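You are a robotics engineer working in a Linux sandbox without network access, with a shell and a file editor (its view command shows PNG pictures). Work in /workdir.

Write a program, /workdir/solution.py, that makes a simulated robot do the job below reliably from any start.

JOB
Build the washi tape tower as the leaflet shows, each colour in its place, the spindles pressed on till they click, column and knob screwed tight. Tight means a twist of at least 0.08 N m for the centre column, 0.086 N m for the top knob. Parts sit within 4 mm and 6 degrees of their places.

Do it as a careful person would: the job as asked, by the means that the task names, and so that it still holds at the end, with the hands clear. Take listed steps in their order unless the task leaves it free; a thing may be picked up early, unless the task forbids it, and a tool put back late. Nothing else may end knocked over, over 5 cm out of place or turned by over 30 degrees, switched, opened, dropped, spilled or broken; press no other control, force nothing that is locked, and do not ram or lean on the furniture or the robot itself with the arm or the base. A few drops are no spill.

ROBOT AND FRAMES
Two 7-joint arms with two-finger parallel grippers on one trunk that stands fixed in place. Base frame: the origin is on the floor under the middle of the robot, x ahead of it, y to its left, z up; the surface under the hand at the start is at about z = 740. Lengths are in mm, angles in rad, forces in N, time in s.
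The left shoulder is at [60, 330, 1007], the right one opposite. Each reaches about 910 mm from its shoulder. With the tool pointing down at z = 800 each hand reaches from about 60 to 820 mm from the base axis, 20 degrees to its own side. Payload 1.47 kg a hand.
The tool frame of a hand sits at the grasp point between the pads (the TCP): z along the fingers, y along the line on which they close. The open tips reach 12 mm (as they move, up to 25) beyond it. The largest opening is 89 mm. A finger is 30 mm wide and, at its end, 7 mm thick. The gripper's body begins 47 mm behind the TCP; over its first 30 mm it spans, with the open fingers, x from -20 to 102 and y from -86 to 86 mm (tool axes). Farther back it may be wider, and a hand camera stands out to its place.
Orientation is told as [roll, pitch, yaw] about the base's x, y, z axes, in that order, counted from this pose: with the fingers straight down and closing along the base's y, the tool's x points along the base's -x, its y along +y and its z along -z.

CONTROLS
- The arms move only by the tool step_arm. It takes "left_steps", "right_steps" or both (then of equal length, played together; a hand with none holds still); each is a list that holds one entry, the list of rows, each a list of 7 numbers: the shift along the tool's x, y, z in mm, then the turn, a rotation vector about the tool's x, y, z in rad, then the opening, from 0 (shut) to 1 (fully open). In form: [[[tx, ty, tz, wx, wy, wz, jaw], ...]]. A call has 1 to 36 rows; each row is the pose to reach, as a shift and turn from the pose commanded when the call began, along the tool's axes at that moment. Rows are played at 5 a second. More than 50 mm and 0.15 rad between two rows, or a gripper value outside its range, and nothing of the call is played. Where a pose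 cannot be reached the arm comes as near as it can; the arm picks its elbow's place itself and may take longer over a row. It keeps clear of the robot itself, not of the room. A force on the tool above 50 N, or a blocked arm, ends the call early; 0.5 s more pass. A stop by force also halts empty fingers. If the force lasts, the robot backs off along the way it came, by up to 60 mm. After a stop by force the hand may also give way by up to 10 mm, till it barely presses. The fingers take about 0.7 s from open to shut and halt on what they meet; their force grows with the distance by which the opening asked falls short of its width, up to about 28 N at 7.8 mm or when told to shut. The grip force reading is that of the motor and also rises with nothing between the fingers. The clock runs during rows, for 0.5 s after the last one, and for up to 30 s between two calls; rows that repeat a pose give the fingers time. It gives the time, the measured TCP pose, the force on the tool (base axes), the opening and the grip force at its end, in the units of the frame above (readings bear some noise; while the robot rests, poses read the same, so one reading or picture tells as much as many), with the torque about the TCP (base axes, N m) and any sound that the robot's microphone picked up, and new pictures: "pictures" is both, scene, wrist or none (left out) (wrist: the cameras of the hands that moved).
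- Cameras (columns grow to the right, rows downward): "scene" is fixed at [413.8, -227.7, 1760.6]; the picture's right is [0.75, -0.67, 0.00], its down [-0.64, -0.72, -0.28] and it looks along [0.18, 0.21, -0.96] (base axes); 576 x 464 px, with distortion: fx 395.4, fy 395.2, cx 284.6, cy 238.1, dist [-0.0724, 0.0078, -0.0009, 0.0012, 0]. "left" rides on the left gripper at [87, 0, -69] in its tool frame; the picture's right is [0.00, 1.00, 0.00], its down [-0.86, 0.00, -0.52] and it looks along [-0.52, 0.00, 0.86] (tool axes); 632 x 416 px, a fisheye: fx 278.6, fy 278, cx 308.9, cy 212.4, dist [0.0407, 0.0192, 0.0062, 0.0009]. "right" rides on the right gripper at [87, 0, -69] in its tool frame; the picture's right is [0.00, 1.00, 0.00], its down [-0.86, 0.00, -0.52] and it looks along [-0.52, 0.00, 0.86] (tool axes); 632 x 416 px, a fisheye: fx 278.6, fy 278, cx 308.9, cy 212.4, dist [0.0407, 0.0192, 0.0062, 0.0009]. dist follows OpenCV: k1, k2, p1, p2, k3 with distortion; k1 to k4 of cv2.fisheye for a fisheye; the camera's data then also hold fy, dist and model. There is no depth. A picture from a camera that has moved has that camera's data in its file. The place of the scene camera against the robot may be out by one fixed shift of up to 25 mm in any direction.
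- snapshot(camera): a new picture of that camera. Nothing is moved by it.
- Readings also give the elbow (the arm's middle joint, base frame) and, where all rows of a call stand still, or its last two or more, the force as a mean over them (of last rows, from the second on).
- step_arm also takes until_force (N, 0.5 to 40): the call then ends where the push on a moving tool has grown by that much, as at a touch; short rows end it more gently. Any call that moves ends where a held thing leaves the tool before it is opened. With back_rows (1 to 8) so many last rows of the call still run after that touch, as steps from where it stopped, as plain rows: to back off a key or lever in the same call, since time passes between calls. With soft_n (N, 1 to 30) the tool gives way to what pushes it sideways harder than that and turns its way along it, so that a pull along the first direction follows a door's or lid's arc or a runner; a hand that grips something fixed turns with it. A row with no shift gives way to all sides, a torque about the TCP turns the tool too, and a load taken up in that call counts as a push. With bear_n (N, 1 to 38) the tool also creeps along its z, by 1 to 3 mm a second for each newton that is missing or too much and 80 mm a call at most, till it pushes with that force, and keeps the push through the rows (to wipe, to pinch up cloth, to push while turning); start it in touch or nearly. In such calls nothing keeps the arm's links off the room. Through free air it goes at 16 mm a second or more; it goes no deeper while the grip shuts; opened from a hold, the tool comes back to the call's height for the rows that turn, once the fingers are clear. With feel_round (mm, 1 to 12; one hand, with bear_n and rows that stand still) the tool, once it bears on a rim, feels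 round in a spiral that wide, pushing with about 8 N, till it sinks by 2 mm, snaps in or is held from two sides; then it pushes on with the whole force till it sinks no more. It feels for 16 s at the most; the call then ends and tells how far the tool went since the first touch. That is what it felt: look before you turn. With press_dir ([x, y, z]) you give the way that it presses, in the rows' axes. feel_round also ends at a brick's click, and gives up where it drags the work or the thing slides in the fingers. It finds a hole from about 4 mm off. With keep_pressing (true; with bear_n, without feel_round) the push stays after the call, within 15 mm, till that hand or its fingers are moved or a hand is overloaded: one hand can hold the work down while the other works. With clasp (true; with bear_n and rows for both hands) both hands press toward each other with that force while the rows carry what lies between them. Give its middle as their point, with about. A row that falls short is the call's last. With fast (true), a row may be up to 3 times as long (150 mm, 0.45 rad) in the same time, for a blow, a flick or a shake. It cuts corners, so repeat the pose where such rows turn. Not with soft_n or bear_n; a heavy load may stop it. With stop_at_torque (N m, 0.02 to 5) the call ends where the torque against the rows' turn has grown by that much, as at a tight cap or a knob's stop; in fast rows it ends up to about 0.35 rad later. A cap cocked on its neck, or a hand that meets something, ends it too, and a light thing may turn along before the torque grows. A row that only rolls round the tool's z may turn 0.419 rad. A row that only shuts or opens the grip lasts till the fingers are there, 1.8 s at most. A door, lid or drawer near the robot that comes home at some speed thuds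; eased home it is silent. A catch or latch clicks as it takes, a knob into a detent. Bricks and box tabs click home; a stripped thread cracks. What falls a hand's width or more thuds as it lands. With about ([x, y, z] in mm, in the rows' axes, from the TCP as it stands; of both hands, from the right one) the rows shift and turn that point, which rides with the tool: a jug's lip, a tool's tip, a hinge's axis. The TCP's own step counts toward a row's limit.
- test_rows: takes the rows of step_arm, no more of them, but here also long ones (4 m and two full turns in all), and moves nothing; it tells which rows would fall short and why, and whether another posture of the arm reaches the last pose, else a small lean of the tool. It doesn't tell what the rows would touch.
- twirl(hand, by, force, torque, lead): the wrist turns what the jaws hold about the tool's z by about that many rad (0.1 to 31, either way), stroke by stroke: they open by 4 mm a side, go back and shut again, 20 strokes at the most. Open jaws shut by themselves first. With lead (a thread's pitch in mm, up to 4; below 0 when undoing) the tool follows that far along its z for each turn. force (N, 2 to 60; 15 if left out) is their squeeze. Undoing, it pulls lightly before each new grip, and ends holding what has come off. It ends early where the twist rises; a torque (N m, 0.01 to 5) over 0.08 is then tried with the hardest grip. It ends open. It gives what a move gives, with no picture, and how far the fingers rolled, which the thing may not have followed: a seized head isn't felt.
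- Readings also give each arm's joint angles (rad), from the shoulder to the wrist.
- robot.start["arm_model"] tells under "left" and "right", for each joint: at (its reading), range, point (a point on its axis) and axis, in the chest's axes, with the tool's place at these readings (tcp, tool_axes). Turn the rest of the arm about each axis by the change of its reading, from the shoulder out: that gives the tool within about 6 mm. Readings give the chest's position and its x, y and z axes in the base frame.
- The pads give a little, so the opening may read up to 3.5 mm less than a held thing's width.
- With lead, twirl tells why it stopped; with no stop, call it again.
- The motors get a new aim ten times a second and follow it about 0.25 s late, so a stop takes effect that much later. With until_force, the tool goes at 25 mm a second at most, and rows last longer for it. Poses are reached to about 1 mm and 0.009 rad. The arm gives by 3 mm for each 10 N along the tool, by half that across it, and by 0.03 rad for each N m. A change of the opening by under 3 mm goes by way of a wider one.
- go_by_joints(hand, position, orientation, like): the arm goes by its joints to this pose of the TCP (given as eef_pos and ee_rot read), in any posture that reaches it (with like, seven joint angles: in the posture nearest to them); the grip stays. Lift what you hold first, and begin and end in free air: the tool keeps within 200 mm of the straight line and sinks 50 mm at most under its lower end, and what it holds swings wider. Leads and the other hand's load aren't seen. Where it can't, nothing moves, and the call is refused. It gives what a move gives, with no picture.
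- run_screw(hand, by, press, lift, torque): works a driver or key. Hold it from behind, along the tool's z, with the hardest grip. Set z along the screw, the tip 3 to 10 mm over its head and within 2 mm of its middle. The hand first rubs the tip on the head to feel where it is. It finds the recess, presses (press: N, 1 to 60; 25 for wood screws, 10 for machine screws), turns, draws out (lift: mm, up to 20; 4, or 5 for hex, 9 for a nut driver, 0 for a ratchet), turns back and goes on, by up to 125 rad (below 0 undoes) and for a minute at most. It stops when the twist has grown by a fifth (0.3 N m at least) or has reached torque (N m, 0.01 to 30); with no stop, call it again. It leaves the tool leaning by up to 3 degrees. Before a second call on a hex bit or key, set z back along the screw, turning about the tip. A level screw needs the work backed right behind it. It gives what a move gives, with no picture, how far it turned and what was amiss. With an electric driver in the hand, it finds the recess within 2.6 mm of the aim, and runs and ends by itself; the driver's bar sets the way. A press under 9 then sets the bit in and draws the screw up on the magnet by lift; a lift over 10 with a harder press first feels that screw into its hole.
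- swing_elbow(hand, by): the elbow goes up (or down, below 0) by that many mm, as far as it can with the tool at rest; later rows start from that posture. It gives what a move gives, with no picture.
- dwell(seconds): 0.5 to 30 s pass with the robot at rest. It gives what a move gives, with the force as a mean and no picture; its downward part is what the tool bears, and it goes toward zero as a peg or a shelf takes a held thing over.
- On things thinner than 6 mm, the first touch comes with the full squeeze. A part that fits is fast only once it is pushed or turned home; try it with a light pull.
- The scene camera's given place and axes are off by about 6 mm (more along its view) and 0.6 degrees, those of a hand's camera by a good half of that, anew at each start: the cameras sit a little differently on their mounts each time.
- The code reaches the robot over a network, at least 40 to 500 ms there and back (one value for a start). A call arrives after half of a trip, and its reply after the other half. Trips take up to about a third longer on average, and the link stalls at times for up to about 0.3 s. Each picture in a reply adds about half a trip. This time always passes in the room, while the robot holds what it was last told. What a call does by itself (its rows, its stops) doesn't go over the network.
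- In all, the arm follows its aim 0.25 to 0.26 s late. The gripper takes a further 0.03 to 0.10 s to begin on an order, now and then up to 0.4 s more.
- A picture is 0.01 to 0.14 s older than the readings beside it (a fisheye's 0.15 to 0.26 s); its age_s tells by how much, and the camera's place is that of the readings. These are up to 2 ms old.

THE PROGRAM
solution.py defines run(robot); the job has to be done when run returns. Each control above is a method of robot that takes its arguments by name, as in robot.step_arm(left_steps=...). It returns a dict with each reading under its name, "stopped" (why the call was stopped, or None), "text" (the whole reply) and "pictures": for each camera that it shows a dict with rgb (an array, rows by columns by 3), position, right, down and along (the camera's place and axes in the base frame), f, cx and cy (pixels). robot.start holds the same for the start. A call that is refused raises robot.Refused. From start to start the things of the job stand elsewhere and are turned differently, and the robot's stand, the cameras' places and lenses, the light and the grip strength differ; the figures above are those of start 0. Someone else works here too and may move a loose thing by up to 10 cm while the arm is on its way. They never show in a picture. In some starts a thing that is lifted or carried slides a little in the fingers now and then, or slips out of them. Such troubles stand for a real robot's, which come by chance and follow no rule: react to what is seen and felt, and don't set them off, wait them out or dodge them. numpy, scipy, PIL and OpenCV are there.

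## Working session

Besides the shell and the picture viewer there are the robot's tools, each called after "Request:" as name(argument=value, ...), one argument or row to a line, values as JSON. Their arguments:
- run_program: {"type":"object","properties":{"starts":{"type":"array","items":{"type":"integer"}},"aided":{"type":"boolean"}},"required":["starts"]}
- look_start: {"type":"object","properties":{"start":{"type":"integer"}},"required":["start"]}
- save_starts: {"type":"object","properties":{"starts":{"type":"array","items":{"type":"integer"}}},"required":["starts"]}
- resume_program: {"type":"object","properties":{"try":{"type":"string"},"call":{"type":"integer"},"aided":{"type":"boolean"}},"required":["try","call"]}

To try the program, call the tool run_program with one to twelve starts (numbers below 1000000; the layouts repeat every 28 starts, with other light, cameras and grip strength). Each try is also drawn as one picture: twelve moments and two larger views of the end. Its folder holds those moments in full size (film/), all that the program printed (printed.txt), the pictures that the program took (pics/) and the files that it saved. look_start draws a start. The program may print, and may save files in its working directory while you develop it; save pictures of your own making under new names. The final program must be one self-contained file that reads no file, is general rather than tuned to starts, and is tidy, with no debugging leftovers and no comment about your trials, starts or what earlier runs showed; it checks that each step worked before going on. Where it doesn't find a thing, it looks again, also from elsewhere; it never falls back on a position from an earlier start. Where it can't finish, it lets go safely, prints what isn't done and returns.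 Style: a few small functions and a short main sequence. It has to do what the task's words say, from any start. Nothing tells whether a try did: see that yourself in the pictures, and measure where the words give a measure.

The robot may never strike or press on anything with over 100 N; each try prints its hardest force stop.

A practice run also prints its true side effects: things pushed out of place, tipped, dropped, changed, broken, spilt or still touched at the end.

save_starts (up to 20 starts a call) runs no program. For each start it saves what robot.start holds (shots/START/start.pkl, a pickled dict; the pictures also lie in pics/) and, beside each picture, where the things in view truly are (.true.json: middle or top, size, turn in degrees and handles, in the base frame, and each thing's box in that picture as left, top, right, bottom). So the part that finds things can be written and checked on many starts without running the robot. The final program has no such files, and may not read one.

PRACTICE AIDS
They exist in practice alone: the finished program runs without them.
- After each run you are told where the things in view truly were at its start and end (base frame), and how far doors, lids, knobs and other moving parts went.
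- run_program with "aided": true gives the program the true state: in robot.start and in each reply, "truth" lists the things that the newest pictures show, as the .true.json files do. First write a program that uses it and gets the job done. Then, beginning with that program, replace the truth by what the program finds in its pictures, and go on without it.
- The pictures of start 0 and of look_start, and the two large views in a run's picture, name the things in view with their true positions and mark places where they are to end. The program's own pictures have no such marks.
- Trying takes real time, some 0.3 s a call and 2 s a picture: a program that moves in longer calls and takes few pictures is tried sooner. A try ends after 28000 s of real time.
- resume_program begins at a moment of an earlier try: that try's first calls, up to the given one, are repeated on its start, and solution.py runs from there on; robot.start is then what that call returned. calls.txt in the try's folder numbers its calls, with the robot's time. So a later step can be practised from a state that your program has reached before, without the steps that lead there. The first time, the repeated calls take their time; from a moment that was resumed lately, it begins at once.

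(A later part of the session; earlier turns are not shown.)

View /workdir/view/w.png

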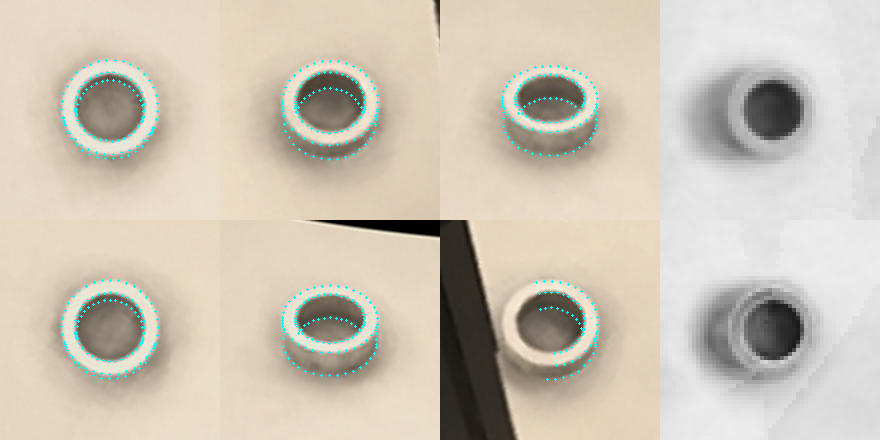

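```bash
cd /workdir && md5sum solution.py lib.py final_v1.py && wc -l solution.py && ls runs | tail -30 && ls runs/026_start1009 runs/026_start1009/film && ls runs/026_start1009/pics | tail -8
```

```text
05d26b44f2d390451b0d8d4108280486  solution.py
05d26b44f2d390451b0d8d4108280486  lib.py
05d26b44f2d390451b0d8d4108280486  final_v1.py
1410 solution.py
023_start24
023_start25
023_start26
023_start27
024_start0
024_start11
024_start13
024_start2
024_start25
024_start26
024_start27
024_start8
025_start0
025_start11
025_start2
025_start25
025_start27
025_start4
026_start1009
026_start1010
026_start1012
026_start1013
026_start1014
026_start1015
026_start1017
026_start1018
026_start1029
026_start1031
026_start1034
026_start1035
runs/026_start1009:
calls.txt
film
film.png
pics
printed.txt
solution.py

runs/026_start1009/film:
00_0s.png
01_25s.png
02_49s.png
03_118s.png
04_149s.png
05_260s.png
06_324s.png
07_404s.png
08_501s.png
09_690s.png
10_851s.png
11_1090s.png
435_right.json
435_right.png
445_right.json
445_right.png
448_right.json
448_right.png
456_right.json
456_right.png
```

```bash
cd /workdir && ls src && wc -l src/*.py && sed -n 1,420p solution.py
```

```text
00_head.py
10_geometry.py
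15_shapes.py
20_hand.py
30_view.py
40_find.py
45_parts.py
50_bench.py
60_plan.py
70_act.py
80_main.py
   15 src/00_head.py
   50 src/10_geometry.py
  126 src/15_shapes.py
  169 src/20_hand.py
  119 src/30_view.py
   91 src/40_find.py
  157 src/45_parts.py
  198 src/50_bench.py
  166 src/60_plan.py
  241 src/70_act.py
   61 src/80_main.py
 1393 total
"""Builds the washi tape tower with two arms, guided by the hand cameras and by touch.

Parts are found by their colours and measured by laying their outlines on the pictures. Each is gripped, carried
over the tower, felt onto its place and checked; after a setback the robot looks again and goes on from there.
Lengths are in mm, angles in rad, and poses are 4 x 4 matrices in the robot's base frame.
"""
import contextlib
import functools
import itertools

import cv2
import numpy as np
from scipy import ndimage
from scipy.spatial.transform import Rotation


# ---------------------------------------------------------------- geometry

UP = np.array([0.0, 0.0, 1.0])
POINTING_DOWN = np.diag([-1.0, 1.0, -1.0])


def pose(position=(0, 0, 0), axes=np.eye(3)):
    matrix = np.eye(4)
    matrix[:3, :3], matrix[:3, 3] = axes, position
    return matrix


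def turn(vector):
    return Rotation.from_rotvec(vector).as_matrix()


def turn_between(a, b):
    """Rotation vector of the shortest turn from direction a to direction b."""
    normal = np.cross(a, b)
    size = np.linalg.norm(normal)
    return normal / size * np.arctan2(size, a @ b) if size > 1e-9 else np.array([np.pi * (a @ b < 0), 0, 0])


def rotation_vector(axes):
    return Rotation.from_matrix(axes).as_rotvec()


def shifted(matrix, by):
    return pose(matrix[:3, 3] + by, matrix[:3, :3])


def apply(matrix, points):
    return np.asarray(points) @ matrix[:3, :3].T + matrix[:3, 3]


def heading(angle):
    return np.stack([np.cos(angle), np.sin(angle), np.zeros_like(angle)], -1)


def wrap(angle, period=2 * np.pi):
    return (angle + period / 2) % period - period / 2


def unit(vectors):
    return vectors / np.maximum(np.linalg.norm(vectors, axis=-1, keepdims=True), 1e-9)


def tilt_of(matrix):
    return np.arccos(np.clip(matrix[2, 2], -1, 1))


# ---------------------------------------------------------------- shapes

THIRDS = np.arange(3) * 2 * np.pi / 3
PEG_CIRCLE = 50.0


def ring(count):
    return heading(np.arange(count) * 2 * np.pi / count)


def subdivided(corners, spacing):
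    corners = np.asarray(corners, float)
    pieces = [np.linspace(a, b, int(np.linalg.norm(b - a) / spacing) + 1, endpoint=False)
              for a, b in zip(corners, corners[1:])]
    return np.vstack(pieces + [corners[-1:]])


class Shape:
    """A profile of (radius, height) corners swept round the z axis, or round three arms.

    Edges are rows of (point, direction, normal of one face, normal of the other face, length, sharpness).
    Marks are circles (x, y, height, radius) that show on an upper face.
    """

    def __init__(self, name, profile, around=36, arms=0.0, marks=(), crease=0.5):
        self.name, (self.radius, self.height) = name, np.max(profile, axis=0)
        self.arms, self.crease, self.middle = arms, crease, UP * self.height / 2
        self.section = np.zeros((400, 400), np.uint8)
        cv2.fillPoly(self.section, [np.int32(np.multiply(profile, 4))], 1)
        self.section = cv2.erode(self.section, np.ones((5, 5), np.uint8))
        self.section[:2] = 0
        spine, outward = self.three_arms() if arms else (np.zeros((around, 3)), ring(around))
        steps = subdivided(profile, 4.0)
        grid = spine + steps[:, None, :1] * outward + steps[:, None, 1:] * UP
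        rise, sweep = np.diff(grid, axis=0), np.roll(grid, -1, axis=1) - grid
        along = np.broadcast_to(np.cross(UP, outward), rise.shape)
        normals = unit(np.cross(along, rise))
        self.skin, self.normals = (grid[:-1] + rise / 2).reshape(-1, 3), normals.reshape(-1, 3)
        self.corners = grid.reshape(-1, 3)
        self.reach = np.linalg.norm(self.corners - self.middle, axis=1).max()
        self.edges = np.vstack([
            self.edge_rows(grid[1:-1], along[1:], normals[:-1], normals[1:], sweep[1:-1]),
            self.edge_rows(grid[:-1] + rise / 2, rise, normals, np.roll(normals, -1, axis=1), rise * (not arms))]
            + [self.mark(*mark) for mark in marks])

    def three_arms(self):
        side = np.linspace(0.6 * self.radius, self.arms, 12)
        spine = np.r_[side, [self.arms] * 11, side[::-1]]
        angle = np.r_[[-1] * 11, np.linspace(-1, 1, 13), [1] * 11] * np.pi / 2
        return (np.vstack([spine[:, None] * heading(arm) for arm in THIRDS]),
                np.vstack([heading(arm + angle) for arm in THIRDS]))

    def edge_rows(self, point, direction, first, second, span):
        rows = np.concatenate([point, unit(direction), first, second, np.linalg.norm(span, axis=-1, keepdims=True),
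                               np.sum(first * second, -1, keepdims=True) < self.crease], -1).reshape(-1, 14)
        return rows[rows[:, 12] > 0.1]

    def mark(self, x, y, height, radius):
        outward = ring(int(12 + radius))
        rows = self.edge_rows([x, y, height] + radius * outward, np.cross(UP, outward), 0 * outward + UP,
                              0 * outward + UP, outward * radius * 2 * np.pi / len(outward))
        rows[:, 13] = 1
        return rows

    def contains(self, points):
        x, y, z = np.moveaxis(points, -1, 0)
        radius = np.hypot(x, y)
        if self.arms:
            angle = wrap(np.arctan2(y, x), THIRDS[1])
            radius = np.hypot(np.maximum(radius * np.cos(angle) - self.arms, 0), radius * np.sin(angle))
        return self.section[np.clip(4 * z, 0, 399).astype(int), np.minimum(4 * radius, 399).astype(int)] > 0

    def outline(self, eye):
        """The edges that face an eye at this place."""
        sight = eye - self.edges[:, :3]
        first, second = (np.einsum("ij,ij->i", sight, self.edges[:, k:k + 3]) > 0 for k in (6, 9))
        return self.edges[(first != second) | (first & (self.edges[:, 13] > 0))]


BASE_HEIGHT = 24.0
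BASE = Shape("base", [(70, 6), (81.8, 6), (81.8, 22.5), (80.7, BASE_HEIGHT), (0, BASE_HEIGHT)], around=120,
             marks=[(*PEG_CIRCLE * heading(angle)[:2], BASE_HEIGHT, 25.8) for angle in THIRDS])
PEG_PLACES = {disc: pose(PEG_CIRCLE * heading(angle) + UP * BASE_HEIGHT)
              for disc, angle in zip(("green", "purple", "red"), THIRDS)}
PEG = Shape("peg", [(3.8, 0), (3.8, 10), (2.3, 12), (0, 12)], around=16)
COLUMN = Shape("column", [(0, 0), (11, 0), (11, 3), (9, 10), (9, 56.2), (3, 56.2), (3, 82.6), (0, 82.6)], around=24)
SPINDLE = Shape("spindle", [(0, 0), (13.9, 0), (13.9, 52), (11.5, 56), (4.4, 56), (4.4, 65.2), (3, 67.1), (0, 67.1)])
ROLL = Shape("roll", [(15.6, 7), (15.6, 0), (21.5, 0), (21.5, 15), (15.6, 15), (15.6, 7)])
CROWN = Shape("crown", [(0, 0), (13, 0), (13, 9.2), (0, 9.2)], arms=PEG_CIRCLE,
              marks=[(0, 0, 9.2, 3.5)] + [(*PEG_CIRCLE * heading(angle)[:2], 9.2, 5) for angle in THIRDS])
COLLAR = Shape("collar", [(3.3, 4), (3.3, 0), (11.9, 0), (11.9, 9.2), (3.3, 9.2), (3.3, 4)])
KNOB = Shape("knob", [(0, 12), (3.3, 12), (3.3, 0), (9.8, 0), (9.8, 4.6), (14.5, 9), (14.5, 22.5), (12, 26), (0, 26)],
             crease=0.8)


def unhidden(points, eye, pieces):
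    """Which points no piece (shape, pose) hides from the eye."""
    sight = unit(eye - points)[:, None] * (np.arange(1.3, 8.5, 0.3) ** 2)[:, None] + points[:, None]
    return ~np.any([shape.contains(apply(np.linalg.inv(place), sight)).any(axis=1) for shape, place in pieces], 0)


def box_points(xs, ys, zs, spacing):
    axes = [np.linspace(a, b, int(abs(b - a) / spacing) + 2) for a, b in (xs, ys, zs)]
    grid = np.stack(np.meshgrid(*axes, indexing="ij"), -1)
    shell = np.ones(grid.shape[:3], bool)
    shell[1:-1, 1:-1, 1:-1] = False
    return grid[shell]


def fingertip(opening):
    """How far the tips reach beyond the TCP at this opening."""
    return np.sqrt(55.0 ** 2 - (opening / 2 - 9) ** 2) - 29.9


def finger_points(opening, spacing):
    pad, tip = opening / 2, fingertip(opening)
    boxes = [((-15, 15), (pad, pad + 7), (tip - 10, tip)), ((-16, 16), (pad, pad + 14), (tip - 45, tip - 10)),
             ((-17, 17), (pad, pad + 27), (tip - 58, tip - 45)), ((-20, 20), (pad / 2, pad + 41), (-80, tip - 58))]
    points = np.vstack([box_points(*box, spacing) for box in boxes])
    return np.vstack([points, points * [1, -1, 1]])


GRIPPER_BODY = np.vstack([
    box_points((-30, 30), (-52, 52), (-80, -47), 8), box_points((-57, 42), (-52, 52), (-150, -78), 12),
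    box_points((72, 99), (-18, 18), (-100, -66), 8), box_points((42, 116), (-20, 20), (-150, -88), 12),
    box_points((-55, 55), (-55, 55), (-310, -150), 30)])


# ---------------------------------------------------------------- arms

FULL_OPENING = 88.9
UPPER_ARM, FOREARM, FOREARM_DROOP, WRIST_BACK, WRIST_SIDE = 298.0, 351.0, 0.22, 246.8, 76.0
PARKING = np.array([350.0, 370.0, 990.0])
ROW_SHIFT, ROW_TURN, MOST_ROWS = 45.0, 0.14, 36


class Setback(Exception):
    """A step did not go as it should; the message tells how."""


class Hand:
    """One arm: moves to absolute tool poses and keeps its latest readings."""

    def __init__(self, robot, side):
        self.robot, self.side = robot, side
        self.sign = 1 if side == "left" else -1
        self.shoulder = np.add(robot.start["chest position"], robot.start["arm_model"][side]["point"][0])
        self.opening, self.load, self.white = FULL_OPENING, None, None
        self.read(robot.start)
        lens = robot.start["pictures"][side]
        axes = Rotation.from_matrix(np.column_stack([lens["right"], lens["down"], lens["along"]])).as_matrix()
        self.mount = np.linalg.inv(self.pose) @ pose(lens["position"], axes)

    def read(self, reply, aim=None):
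        """Take over a reply. The commanded pose is not reported, so it is tracked and drawn to the readings."""
        axes = Rotation.from_euler("xyz", reply[self.side + "_ee_rot"]).as_matrix() @ POINTING_DOWN
        self.pose = pose(reply[self.side + "_eef_pos"], axes)
        self.width = reply[self.side + "_width"]
        self.joints = reply[self.side + "_joint angles"]
        self.reply = reply
        miss = np.zeros(3) if aim is None else (aim - self.pose)[:3, 3]
        self.arrived = (aim is not None and not reply["stopped"] and np.allclose(axes, aim[:3, :3], atol=0.04)
                        and np.linalg.norm(miss) < 4 + 0.02 * np.linalg.norm((aim - self.aim)[:3, 3]))
        self.aim = shifted(self.pose, 0.6 * self.arrived * miss / max(np.linalg.norm(miss), 1))
        return reply

    def command(self, control, aim=None, **arguments):
        try:
            return self.read(control(**arguments), aim)
        except self.robot.Refused as refusal:
            raise Setback(f"the {self.side} arm refused a move") from refusal

    def azimuth(self, position):
        return np.arctan2(position[1] - self.shoulder[1], position[0] - self.shoulder[0])

    def compose(self, position, lean, spin):
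        """Tool pose from a lean (rotation vector) and a spin; at spin 0 the camera is on the far side."""
        return pose(position, turn(lean) @ turn(UP * (self.azimuth(position) + np.pi + spin)) @ POINTING_DOWN)

    def split(self, tool):
        lean = turn_between(-UP, tool[:3, 2])
        side = turn(-lean) @ tool[:3, 0]
        return tool[:3, 3], lean, wrap(np.arctan2(side[1], side[0]) - self.azimuth(tool[:3, 3]))

    def reaching_out(self, position, lean=0.0, spin=0.0):
        return self.compose(position, lean * heading(self.azimuth(position) - np.pi / 2), spin)

    def slack(self, tool):
        """How much farther the arm could stretch at this tool pose."""
        to_shoulder = self.shoulder - (tool[:3, 3] - WRIST_BACK * tool[:3, 2])
        along = to_shoulder @ tool[:3, 2]
        return UPPER_ARM + FOREARM - np.hypot(along, np.sqrt(to_shoulder @ to_shoulder - along ** 2) - WRIST_SIDE)

    def path(self, goals, stride):
        """Rows of poses through the goals, spinning the way that stays within the last joint's range."""
        position, lean, spin = self.split(self.aim)
        joint = self.sign * self.joints[6]
        last = np.r_[position, lean, joint + wrap(spin - joint)]
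        for goal in goals:
            position, lean, spin = self.split(goal)
            same_side = abs(wrap(spin - last[6])) < 0.3
            end = np.r_[position, lean, last[6] + wrap(spin - last[6]) if same_side else spin]
            change = end - last
            swing = np.linalg.norm(change[3:6]) + abs(change[6] + self.azimuth(end) - self.azimuth(last))
            count = int(max(np.linalg.norm(change[:3]) / stride, 1.15 * swing / ROW_TURN)) + 1
            for share in np.arange(1, count + 1) / count:
                point = last + share * change
                drift = (1 - share) * self.azimuth(last) + share * self.azimuth(end) - self.azimuth(point)
                yield self.compose(point[:3], point[3:6], point[6] + drift)
            last = end

    def move(self, *goals, opening=None, stride=ROW_SHIFT, rest=0, picture=False, **options):
        """Pass through the goals (none: stay). Tells whether the last one was reached."""
        self.opening = self.opening if opening is None else min(opening, FULL_OPENING)
        todo = list(self.path(goals or [self.aim], stride))
        todo += [todo[-1]] * (4 if picture else rest)
        while todo:
            rows, back = [], np.linalg.inv(self.aim)
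            while todo and len(rows) < MOST_ROWS and (not rows or np.linalg.norm(rows[-1][3:6]) < 2.9):
                aim = todo.pop(0)
                step = back @ aim
                rows.append([*map(float, np.r_[step[:3, 3], rotation_vector(step[:3, :3])]),
                             float(self.opening / FULL_OPENING)])
            self.command(self.robot.step_arm, aim, **{self.side + "_steps": [rows]}, **options,
                         pictures="wrist" if picture and not todo else "none")
            if not self.arrived:
                break
        return self.arrived

    def settle(self, *goals, point=(0, 0, 0), within=(0.45, 0.45, 1.5), **options):
        """Pass through the goals, then make up for what the joints' friction leaves over at a point of the tool."""
        self.move(*goals, **options)
        for tries_left in range(3, -1, -1):
            miss = apply(goals[-1], point) - apply(self.pose, point)
            if self.reply["stopped"] or not tries_left or np.linalg.norm(miss / within) < 1:
                return not self.reply["stopped"] and np.linalg.norm(miss) < 4
            self.move(shifted(self.aim, 0.7 * miss), **options)

    def twirl(self, **options):
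        return self.command(self.robot.twirl, hand=self.side, **options)

    def spin_to(self, spin):
        """Straighten up and spin in place. Going by the joints also brings a drifted elbow back upright."""
        position, lean, now = self.split(self.aim)
        outward = max(lean @ heading(self.azimuth(position) - np.pi / 2), 0)
        if np.linalg.norm(lean) - outward > 0.05:
            self.move(self.reaching_out(position, outward, now))
        goal = self.raised(self.reaching_out(position, outward, spin), 0)
        angles = Rotation.from_matrix(goal[:3, :3] @ POINTING_DOWN).as_euler("xyz")
        posture = np.array([-self.sign * self.azimuth(position), 0.2, 0, 1.8, 0, 1.0, self.sign * spin])
        with contextlib.suppress(Setback):
            self.command(self.robot.go_by_joints, goal, hand=self.side, position=goal[:3, 3].tolist(),
                         orientation=angles.tolist(), like=posture.tolist())

    def raised(self, tool, height):
        """The pose at this height above a tool pose, drawn in as far as the arm's length asks."""
        tool = shifted(tool, UP * max(height - tool[2, 3], 0))
        return shifted(tool, 1.3 * min(self.slack(tool) - 3, 0) * heading(self.azimuth(tool[:3, 3])))

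    def travel(self, goal, height, **options):
        """Rise to this height, spin, and cross over to the point above the goal."""
        if self.aim[2, 3] < height - 3:
            self.move(self.raised(self.aim, height))
        spin = self.split(goal)[2]
        if abs(spin - self.split(self.aim)[2]) > 0.6 or abs(self.joints[2]) > 0.3:
            self.spin_to(spin)
        if not self.move(self.raised(goal, height), **options):
            raise Setback(f"the {self.side} hand did not get across")

    def look(self, goal=None, height=0.0, **options):
        """Travel above the goal (none: stay) and take a picture."""
        if goal is None:
            self.move(picture=True)
        else:
            self.travel(goal, height, picture=True, **options)
        return View(self.reply["pictures"][self.side], self)

    def park(self):
        self.travel(self.reaching_out(PARKING * [1, self.sign, 1]), 930)

    def wrist_at(self, tool):
        """With the elbow up: about how far the wrist bends down at a tool pose, and the last joint's angle."""
        line = tool[:3, 3] - WRIST_BACK * tool[:3, 2] - self.shoulder
        length, hinge = np.linalg.norm(line) - 0.9 * WRIST_SIDE, unit(np.array([-line[1], line[0], 0]))
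        droop = np.arccos(min((length ** 2 + FOREARM ** 2 - UPPER_ARM ** 2) / (2 * length * FOREARM), 1))
        forearm = turn((FOREARM_DROOP + droop) * hinge) @ unit(line)
        return np.cross(hinge, forearm) @ tool[:3, 2], np.arctan2(forearm @ tool[:3, 1], forearm @ tool[:3, 0])

    def can_reach(self, tool):
        """Whether the arm gets to this pose and above it, clear of its joints' limits and of the other, parked hand."""
        ends = tool[:3, 3] - np.outer([0, WRIST_BACK], tool[:3, 2]) - PARKING * [1, -self.sign, 1]
        if (tool[2, 2] > -0.63 or self.slack(tool) < 8 or self.slack(shifted(tool, UP * (905 - tool[2, 3]))) < 4
                or np.hypot(ends[:, 0], ends[:, 1]).min() < 270):
            return False
        (bend, roll), spin = self.wrist_at(tool), self.split(tool)[2]
        return bend > 0.15 and abs(spin) < 2.7 and abs(spin + wrap(roll - spin)) < 2.65


# ---------------------------------------------------------------- pictures

def sample(image, pixels):
    pixels = np.float32(pixels)
    flat = pixels.reshape(-1, pixels.shape[-2], 2)
    return cv2.remap(image, flat, None, cv2.INTER_LINEAR).reshape(*pixels.shape[:-1], -1)


def nudge(change):
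    return pose(change[:3], turn(change[3:6]))


class View:
    """One picture of a hand camera, with the pose and the opening of that hand."""

    def __init__(self, picture, hand):
        self.lens, self.hand, self.tool, self.opening = picture, hand, hand.pose, hand.width
        self.rgb = cv2.GaussianBlur(np.float32(picture["rgb"]), (0, 0), 0.6)
        self.set_mount(hand.mount)
        self.mask_gripper()

    def set_mount(self, mount):
        self.camera = self.tool @ mount
        self.eye = self.camera[:3, 3]

    def pixels(self, points):
        local = (points - self.eye) @ self.camera[:3, :3]
        side = np.hypot(local[..., 0], local[..., 1]) + 1e-9
        angle = np.arctan2(side, local[..., 2])
        scale = angle * np.polyval([*self.lens["dist"][::-1], 1], angle ** 2) / side
        focal, centre = (self.lens["f"], self.lens["fy"]), (self.lens["cx"], self.lens["cy"])
        return local[..., :2] * scale[..., None] * focal + centre

    def mask_gripper(self):
        """For each pixel, how far the camera sees before its own gripper is in the way."""
        height, width = self.rgb.shape[:2]
        depth = np.full((height, width), 5000, np.float32)
        points = apply(self.tool, finger_points(self.opening, 1.2))
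        u, v = np.rint(self.pixels(points)).astype(int).T
        inside = (u >= 0) & (u < width) & (v >= 0) & (v < height)
        np.minimum.at(depth, (v[inside], u[inside]), np.linalg.norm(points - self.eye, axis=1)[inside])
        v, u = np.ogrid[:height, :width]
        corners = np.hypot(u - self.lens["cx"], v - self.lens["cy"]) > 1.1 * self.lens["f"]
        depth[corners | (v > 0.9 * height) | (v < 2)] = 0
        self.free = cv2.erode(depth, np.ones((7, 7), np.uint8))

    def sees(self, points):
        return np.linalg.norm(points - self.eye, axis=-1) < sample(self.free, self.pixels(points))[..., 0]

    def colours(self, points):
        return sample(self.rgb, self.pixels(points)) / self.hand.white

    def outline(self, pieces, hiders=()):
        """Visible edges of the pieces (shape, pose), as points, directions and lengths."""
        found = []
```

```bash
cd /workdir && sed -n 420,760p solution.py
```

```text
        found = []
        for shape, place in pieces:
            edges = shape.outline(apply(np.linalg.inv(place), self.eye))
            found.append(np.column_stack([apply(place, edges[:, :3]), edges[:, 3:6] @ place[:3, :3].T, edges[:, 12]]))
        found = np.vstack(found)
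        found = found[self.sees(found[:, :3]) & unhidden(found[:, :3], self.eye, [*pieces, *hiders])]
        return found[:, :3], found[:, 3:6], found[:, 6]

    def match(self, points, directions, reach):
        """The picture's edge next to each model edge: its pixel, its normal (per unit of reach) and its contrast."""
        start = self.pixels(points)
        normal = unit(self.pixels(points + 0.2 * directions) - start)[:, ::-1] * [1, -1]
        zoom = max(1.0, 0.8 * self.lens["f"] / np.linalg.norm(points[0] - self.eye))
        steps = np.arange(-int(2 * reach * zoom) - 2, int(2 * reach * zoom) + 3) / 2
        line = sample(self.rgb, start[:, None] + steps[:, None] * normal[:, None])
        slope = np.linalg.norm(line[:, 2:] - line[:, :-2], axis=2)
        before, here, after = slope[:, :-2], slope[:, 1:-1], slope[:, 2:]
        contrast = here / (line[:, 2:-2].mean(axis=2) + 25) * (here >= before) * (here > after)
        nearness = 1 / (1 + (steps[2:-2] / steps[-3]) ** 2)
        best = np.arange(len(points)), np.argmax(np.minimum(contrast, 0.25) * nearness, axis=1)
        fraction = (after - before)[best] / np.maximum(2 * (2 * here - before - after)[best], 1e-6)
        offset = steps[2:-2][best[1]] + 0.5 * np.clip(fraction, -1, 1)
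        return start + offset[:, None] * normal, normal / zoom, contrast[best]


def align(pieces, views, motion, spread, reaches=(4, 3, 2, 2), hiders=()):
    """Find the change that lays the pieces' edges on those in the pictures.

    motion(change) gives the pieces' displacement, and spread how large each entry of the change may be.
    Returns the change, the share of the outline that the pictures bear out, and that outline's length.
    """
    change = np.zeros(len(spread))
    for reach in reaches:
        matches, now = [], motion(change)
        for view in views:
            points, directions, lengths = view.outline([(shape, now @ place) for shape, place in pieces], hiders)
            if len(points) > 8:
                pixel, normal, contrast = view.match(points, directions, reach)
                matches.append((view, apply(np.linalg.inv(now), points), pixel, normal, contrast, lengths))
        if not matches:
            return change, 0.0, 0.0

        def misfit(trial):
            moved = motion(trial)
            return np.concatenate([np.sum((view.pixels(apply(moved, points)) - pixel) * normal, axis=1)
                                   for view, points, pixel, normal, _, _ in matches])

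        contrast, length = (np.concatenate([match[k] for match in matches]) for k in (4, 5))
        strength, error, step = np.minimum(contrast / 0.12, 1), misfit(change), np.zeros(len(spread))
        slopes = np.column_stack([misfit(change + 1e-3 * row) - error for row in np.diag(spread)]) * 1e3
        for _ in range(4):
            weight = strength / (1 + ((error + slopes @ step) / (0.3 * reach)) ** 2) ** 2
            step = -np.linalg.solve(slopes.T @ (weight[:, None] * slopes) + np.eye(len(spread)),
                                    slopes.T @ (weight * error) + change / spread)
        change = change + step * spread
    support = np.average(strength * np.exp(-((error + slopes @ step) / 0.8) ** 2), weights=length)
    return change, support, length.sum()


def refined(shape, place, views, spread, axes=np.eye(3), **options):
    """The pose of one shape that fits the pictures, as align rates it; it shifts along and turns about these axes."""
    frame = pose(apply(place, shape.middle), axes)
    back = np.linalg.inv(frame)
    change, *rating = align([(shape, place)], views, lambda change: frame @ nudge(change) @ back, spread, **options)
    return frame @ nudge(change) @ back @ place, *rating


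# ---------------------------------------------------------------- finding things

COLOURS = {
    "light wood": (0.66, 0.57, 0.43), "dark wood": (0.37, 0.28, 0.22), "brass": (0.78, 0.63, 0.26),
    "purple": (0.56, 0.40, 0.76), "green": (0.38, 0.66, 0.44), "red": (0.84, 0.35, 0.35),
    "pink": (0.93, 0.67, 0.81), "white": (1.0, 1.0, 1.0), "orange": (0.93, 0.62, 0.36),
    "black": (0.30, 0.30, 0.31), "blue": (0.36, 0.51, 0.82), "yellow": (0.98, 0.90, 0.46), "mat": (0.54, 0.59, 0.62)}
TABLE_TOP, MAT_TOP, LEAFLET_SLOPE, LEAFLET_WIDTH = 740.0, 749.0, np.radians(60.4), 420.0
LEAFLET_PICTURES = ((149, 85), (25, 83), (-125, 69))  # middle and width of those in its lowest row
CELL, LAYERS = 2.0, np.array([4.0, 8.0, 14.0, 22.0, 36.0, 50.0])


def likeness(colours, name):
    """How well white-balanced colours (0 to 1) fit a named one; shade and pallor count less than hue."""
    level, wanted = colours.mean(axis=-1) + 1e-3, np.array(COLOURS[name], np.float32)
    tint, wanted_tint = colours / level[..., None] - 1, wanted / wanted.mean() - 1
    strength = np.linalg.norm(wanted_tint)
    along = tint @ unit(wanted_tint)
    across = np.sum(tint ** 2, axis=-1) - along ** 2
    shade = np.log(level / wanted.mean())
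    shade = np.maximum(shade, shade / 2) if name == "dark wood" else shade
    shade = 4 * np.maximum(-shade, 0) if name == "white" else (shade / 0.4) ** 2
    return np.exp(-0.5 * (across / (0.05 + 0.08 * strength) ** 2 + shade
                          + ((along - strength) / (0.05 + 0.3 * strength)) ** 2))


def cells_of(low, high, height=0.0):
    x, y = np.meshgrid(np.arange(low[0], high[0], CELL), np.arange(low[1], high[1], CELL), indexing="ij")
    return np.stack([x, y, np.full_like(x, height)], -1)


def table_white(views):
    """The table's colour in these pictures: the brightest fifth of the work area."""
    cells = cells_of((300, -480), (800, 480), TABLE_TOP)[::4, ::4]
    seen = [sample(view.rgb, view.pixels(cells))[view.sees(cells)] for view in views]
    return np.median([np.median(rgb[rgb.sum(1) >= np.percentile(rgb.sum(1), 80)], axis=0) for rgb in seen], axis=0)


def votes(views, cells, names):
    """For each colour, the share of the pictures that show it at each of these points."""
    total, count = np.zeros((len(names), *cells.shape[:-1]), np.float32), 0.2
    for view in views:
        pixels, seen = np.float32(view.pixels(cells)), view.sees(cells)
        count = count + seen
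        for share, name in zip(total, names):
            share += seen * sample(likeness(np.float32(view.rgb / view.hand.white), name), pixels)[..., 0]
    return dict(zip(names, total / np.float32(count)))


def find_mat(views):
    """The near right and the far left corner of the mat."""
    cells = cells_of((300, -600), (950, 600), MAT_TOP)
    mat = votes(views, cells, ["mat"])["mat"] > 0.5
    rows, columns = (np.flatnonzero(share > 0.45 * share.max()) for share in (mat.mean(1), mat.mean(0)))
    return cells[rows[0], columns[0], :2] - 1, cells[rows[-1], columns[-1], :2] + 1


def find_leaflet(views, mat):
    """The pose of the middle of the leaflet's foot: where the pictures agree best on its print."""
    rise = np.array([np.cos(LEAFLET_SLOPE), 0, np.sin(LEAFLET_SLOPE)])
    sheet = np.arange(10, 110, 3.0)[:, None, None] * rise + np.arange(-360, 361, 3.0)[:, None] * np.array([0, 1, 0])

    def agreement(place):
        points = apply(place, sheet)
        prints = [view.colours(points).mean(axis=2) for view in views]
        prints = [(grey - cv2.blur(grey, (5, 5))) * view.sees(points) for grey, view in zip(prints, views)]
        return np.mean(np.sum(prints, 0) ** 2 - np.sum(np.square(prints), 0), axis=0)

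    place = pose((mat[1][0] + 48, (mat[0][1] + mat[1][1]) / 2, TABLE_TOP))
    for gaps, angles in ((range(-48, 49, 4), np.arange(-4, 5) * 0.03), (range(-2, 3), np.arange(-2, 3) * 0.008)):
        place = max((place @ pose((gap, 0, 0), turn(UP * angle)) for gap in gaps for angle in angles),
                    key=lambda place: agreement(place).sum())
    points, across = apply(place, sheet[2:18]), sheet[0, :, 1]
    seen = sum(view.sees(points) for view in views)
    paper = sum(view.colours(points).min(axis=2) * view.sees(points) for view in views).sum(0) / (seen.sum(0) + 1e-6)
    pictures = sum(abs(across - middle) < width / 2 for middle, width in LEAFLET_PICTURES)
    pattern = (pictures - 0.57) * (abs(across) < LEAFLET_WIDTH / 2)
    return place @ pose((0, across[np.argmin(np.correlate(paper, pattern, "same") + 99 * (abs(across) > 150))], 0))


def find_base(views):
    """The likeliest pose of the base, from its wooden rim, with its x axis towards the green disc."""
    cells = cells_of((350, -400), (900, 400), MAT_TOP + BASE_HEIGHT)
    beyond = np.linalg.norm(cells_of((-96, -96), (97, 97)), axis=-1) - BASE.radius
    rim, around = abs(beyond + 5) < 4, abs(beyond - 8) < 4
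    score = cv2.filter2D(votes(views, cells, ["light wood"])["light wood"], -1, rim / rim.sum() - around / around.sum())
    middle = cells.reshape(-1, 3)[score.argmax()] - UP * BASE_HEIGHT
    places = [pose(middle, turn(UP * angle)) for angle in np.radians(np.arange(0, 360, 2))]
    discs = [votes(views, np.array([apply(place @ peg, 21 * ring(24)) for place in places]), [disc])[disc].mean(axis=1)
             for disc, peg in PEG_PLACES.items()]
    return places[np.argmax(ndimage.gaussian_filter1d(np.sum(discs, axis=0), 2, mode="wrap"))]


# ---------------------------------------------------------------- loose parts

def leaning(tilt, count):
    return [turn(UP * angle) @ turn([0, tilt, 0]) for angle in np.arange(count) * 2 * np.pi / count]


ATTITUDES = {
    COLUMN: [np.eye(3)] + leaning(np.pi / 2, 24), SPINDLE: [np.eye(3)] + leaning(np.pi / 2, 24),
    ROLL: [np.eye(3)] + leaning(0.3, 4) + leaning(np.pi / 2, 12)[:6],
    COLLAR: [np.eye(3)] + leaning(0.45, 4) + leaning(np.pi / 2, 8)[:4],
    CROWN: [turn(UP * angle) for angle in np.arange(20) * THIRDS[1] / 20]
    + [axes @ turn(UP * angle) for axes in leaning(0.35, 12) for angle in np.arange(6) * THIRDS[1] / 6],
    KNOB: [np.eye(3), turn([0, np.pi, 0])] + leaning(0.6, 4) + leaning(np.pi / 2, 8)}
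LEVEL_SPREAD = [5, 5, 0.05, 1e-4, 1e-4, 0.08]
ALL_ROUND = [axes for tilt in np.arange(7) * np.pi / 6 for axes in leaning(tilt, int(1 + 15 * np.sin(tilt)))]


class Part:
    """A shape of some colour at a pose; for a part that was found, how well and in which views."""

    def __init__(self, shape, colour, place, quality=1.0, views=()):
        self.shape, self.colour, self.place, self.quality, self.views = shape, colour, place, quality, views

    def moved(self, by):
        return Part(self.shape, self.colour, by @ self.place)

    @property
    def name(self):
        return f"{self.colour} roll" if self.shape is ROLL else self.shape.name

    @property
    def piece(self):
        return self.shape, self.place

    @property
    def middle(self):
        return apply(self.place, self.shape.middle)

    @property
    def kind(self):
        return self.shape, self.colour

    def covers(self, points):
        """Which points of the ground lie too near for another part's middle."""
        spine = np.arange(0, self.shape.arms + 1, 10)[:, None, None] * heading(THIRDS)
        cores = np.unique(apply(self.place, self.shape.middle + spine).reshape(-1, 3), axis=0)
        return np.any([np.linalg.norm((points - core)[..., :2], axis=-1) < 20 for core in cores], axis=0)

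    def overlaps(self, other):
        return any(a.shape.contains(apply(np.linalg.inv(a.place) @ b.place, b.shape.skin)).mean() > 0.06
                   for a, b in ((self, other), (other, self))) or np.linalg.norm(self.middle - other.middle) < 17

    def top(self):
        return apply(self.place, self.shape.corners)[:, 2].max()


def resting(shape, axes, point):
    """The pose of a shape in this attitude with its middle over a point of the ground."""
    lowest = ((shape.corners - shape.middle) @ axes[2]).min()
    return pose(point - UP * lowest - axes @ shape.middle, axes)


def stencil(shape, axes, pale):
    """Weights for the layers of colour votes: positive inside the shape, negative close around it.

    Of a part as pale as the table only the top stands out."""
    half = np.ceil((shape.reach + 8) / CELL) * CELL
    cells = cells_of((-half, -half), (half + 1, half + 1)) + LAYERS[:, None, None, None] * UP
    inside = shape.contains(apply(np.linalg.inv(resting(shape, axes, np.zeros(3))), cells))
    inside &= cells[..., 2] > 10 * pale
    near, far = (ndimage.binary_dilation(inside, np.ones((1, 3, 3)), steps) for steps in (2 - pale, 4 - pale))
    around = far & ~near
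    return np.float32(inside / inside.sum() - around / around.sum())


def guesses(shape, colour, shares, ground, count):
    """Lists of likely poses for each of the places where the colour votes look most like the shape."""
    attitudes = ATTITUDES[shape]
    scores = np.array([sum(cv2.filter2D(share, -1, layer) for share, layer in zip(shares, weights) if layer.any())
                       for weights in (stencil(shape, axes, colour == "white") for axes in attitudes)])
    best = scores.max(axis=0) * np.isfinite(ground[..., 2])
    peaks = np.argwhere((best == ndimage.maximum_filter(best, 13)) & (best > max(0.08, 0.3 * best.max())))
    for row, column in sorted(peaks, key=lambda peak: -best[tuple(peak)])[:count]:
        window = np.s_[max(row - 3, 0):row + 4, max(column - 3, 0):column + 4]
        local, cells = scores[:, window[0], window[1]].reshape(len(scores), -1), ground[window].reshape(-1, 3)
        likely = np.argsort(-local.max(axis=1))
        upright = next(k for k in likely if attitudes[k][2, 2] > 0.999)
        tries = [(upright, height) for height in np.unique(cells[np.isfinite(cells[:, 2]), 2])]
        tries += [(k, ground[row, column, 2]) for k in likely[:5]]
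        yield [resting(shape, attitudes[k], np.r_[cells[local[k].argmax(), :2], height])
               for k, height in dict.fromkeys(tries)]


def colour_fit(shape, colour, place, views, shaded=False):
    """How well the visible surface of a shape at this pose has this colour; under the hand it may lie in shade."""
    coloured = (np.hypot(*shape.skin[:, :2].T) > {ROLL: 18, COLUMN: 5}.get(shape, 0))
    points, normals = apply(place, shape.skin[coloured]), shape.normals[coloured] @ place[:3, :3].T
    lights = np.array([1.0, 0.6][:1 + shaded])[:, None, None]
    total, weight = 0.0, 1e-6
    for view in views:
        facing = np.maximum(np.sum(unit(view.eye - points) * normals, axis=1), 0) * view.sees(points)
        total, weight = total + likeness(view.colours(points) / lights, colour) @ facing, weight + facing.sum()
    return np.max(total / weight)


def best_views(views, point, count=3):
    around = point + np.vstack([25 * ring(6), [0, 0, 0]])
    return sorted((view for view in views if view.sees(around).mean() > 0.5),
                  key=lambda view: np.linalg.norm(view.eye - point) / view.sees(around).mean() ** 2)[:count]


def fitted(shape, colour, places, views):
    """The part that results from the best of these first guesses; standing level counts as most likely."""
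    views = best_views(views, apply(places[0], shape.middle))

    def attempt(place, free, reaches):
        spread = [3, 3, 2, 0.15, 0.15, 0.15] if free else [3, 3, 0.1, 1e-4, 1e-4, 0.15]
        place, support, length = refined(shape, place, views, spread, reaches=reaches)
        likely = np.sqrt(colour_fit(shape, colour, place, views))
        return (support - 0.25) * length * likely, place, support * likely

    def best(starts, free, reaches):
        return sorted((attempt(place, free, reaches) for place in starts), key=lambda found: -found[0])

    standing = [place for place in places if tilt_of(place) < 0.01][:2]
    level = best([shifted(place, by) for place in standing for by in [0 * UP, *5 * ring(4)]], False, (6, 4, 2, 2))[0]
    rough = best([level[1], *places[1:]], True, (5, 3, 2))
    if shape is KNOB:  # so nearly round that its colour tells little of its attitude
        middle = apply(rough[0][1], shape.middle)
        rough = rough[:1] + best([pose(middle - axes @ shape.middle, axes) for axes in ALL_ROUND], True, (5, 3, 2))
    free = best([found[1] for found in rough[:4]], True, (3, 2, 2))[0]
    return Part(shape, colour, *(level if level[0] > 0.88 * free[0] else free)[1:], views)


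def scanned(shape, colour, points, views):
    """The best fit of a part that stands on any of these points; this finds it on a ground of its own colour."""
    fits = [refined(shape, pose(point), views, LEVEL_SPREAD, reaches=(5, 3, 2)) for point in points]
    return fitted(shape, colour, [fit[0] for fit in sorted(fits, key=lambda fit: -fit[1])[:5]], views)


def find_parts(views, kinds, ground, known=(), least=0.26):
    """Look for parts of these kinds (shape, colour) that rest on the ground, apart from the known ones."""
    layers = np.nan_to_num(ground, nan=TABLE_TOP) + LAYERS[:, None, None, None] * UP
    shares = votes(views, layers, list({colour for _, colour in kinds}))
    found, ground = [], ground.copy()
    plainest_first = sorted(dict.fromkeys(kinds), key=lambda kind: (kind[1] in ("white", "black"), -kind[0].reach))
    for shape, colour in plainest_first:
        wanted = kinds.count((shape, colour))
        for part in found:
            ground[part.covers(ground), 2] = np.nan
        candidates = [fitted(shape, colour, places, views)
                      for places in guesses(shape, colour, shares[colour], ground, wanted + 3)]
        for part in sorted(candidates, key=lambda part: -part.quality):
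            if wanted and part.quality > least and not any(map(part.overlaps, [*known, *found])):
                found.append(part)
                wanted -= 1
    return found


# ---------------------------------------------------------------- the work place

# The leaflet: the rolls over each disc from the bottom up, and all parts in their order, posed on the base.
STACKS = {"purple": ("purple", "pink", "black"), "green": ("green", "white", "blue"),
          "red": ("red", "orange", "yellow")}
STEPS = ([Part(COLUMN, "dark wood", pose(UP * BASE_HEIGHT))]
         + [Part(SPINDLE, "light wood", PEG_PLACES[disc]) for disc in STACKS]
         + [Part(ROLL, STACKS[disc][level], shifted(PEG_PLACES[disc], UP * level * ROLL.height))
            for level in range(3) for disc in STACKS]
         + [Part(CROWN, "dark wood", pose(UP * 80.1)), Part(COLLAR, "brass", pose(UP * 89.3)),
            Part(KNOB, "dark wood", pose(UP * 98.5))])
PEGS = [Part(PEG, "light wood", place) for place in PEG_PLACES.values()]
SURVEY = (((480, 340, 1000), 0.25), ((690, 330, 980), 0.5), ((660, 90, 980), 0.5), ((480, 90, 1000), 0.25))
MAP_LOW, MAP_HIGH = np.array([100, -750]), np.array([1150, 750])


def cell_index(points):
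    index = np.rint((points[..., :2] - MAP_LOW) / CELL).astype(int)
    return tuple(np.moveaxis(np.clip(index, 0, (MAP_HIGH - MAP_LOW) // int(CELL) - 1), -1, 0))


def floor_map(mat, leaflet):
```

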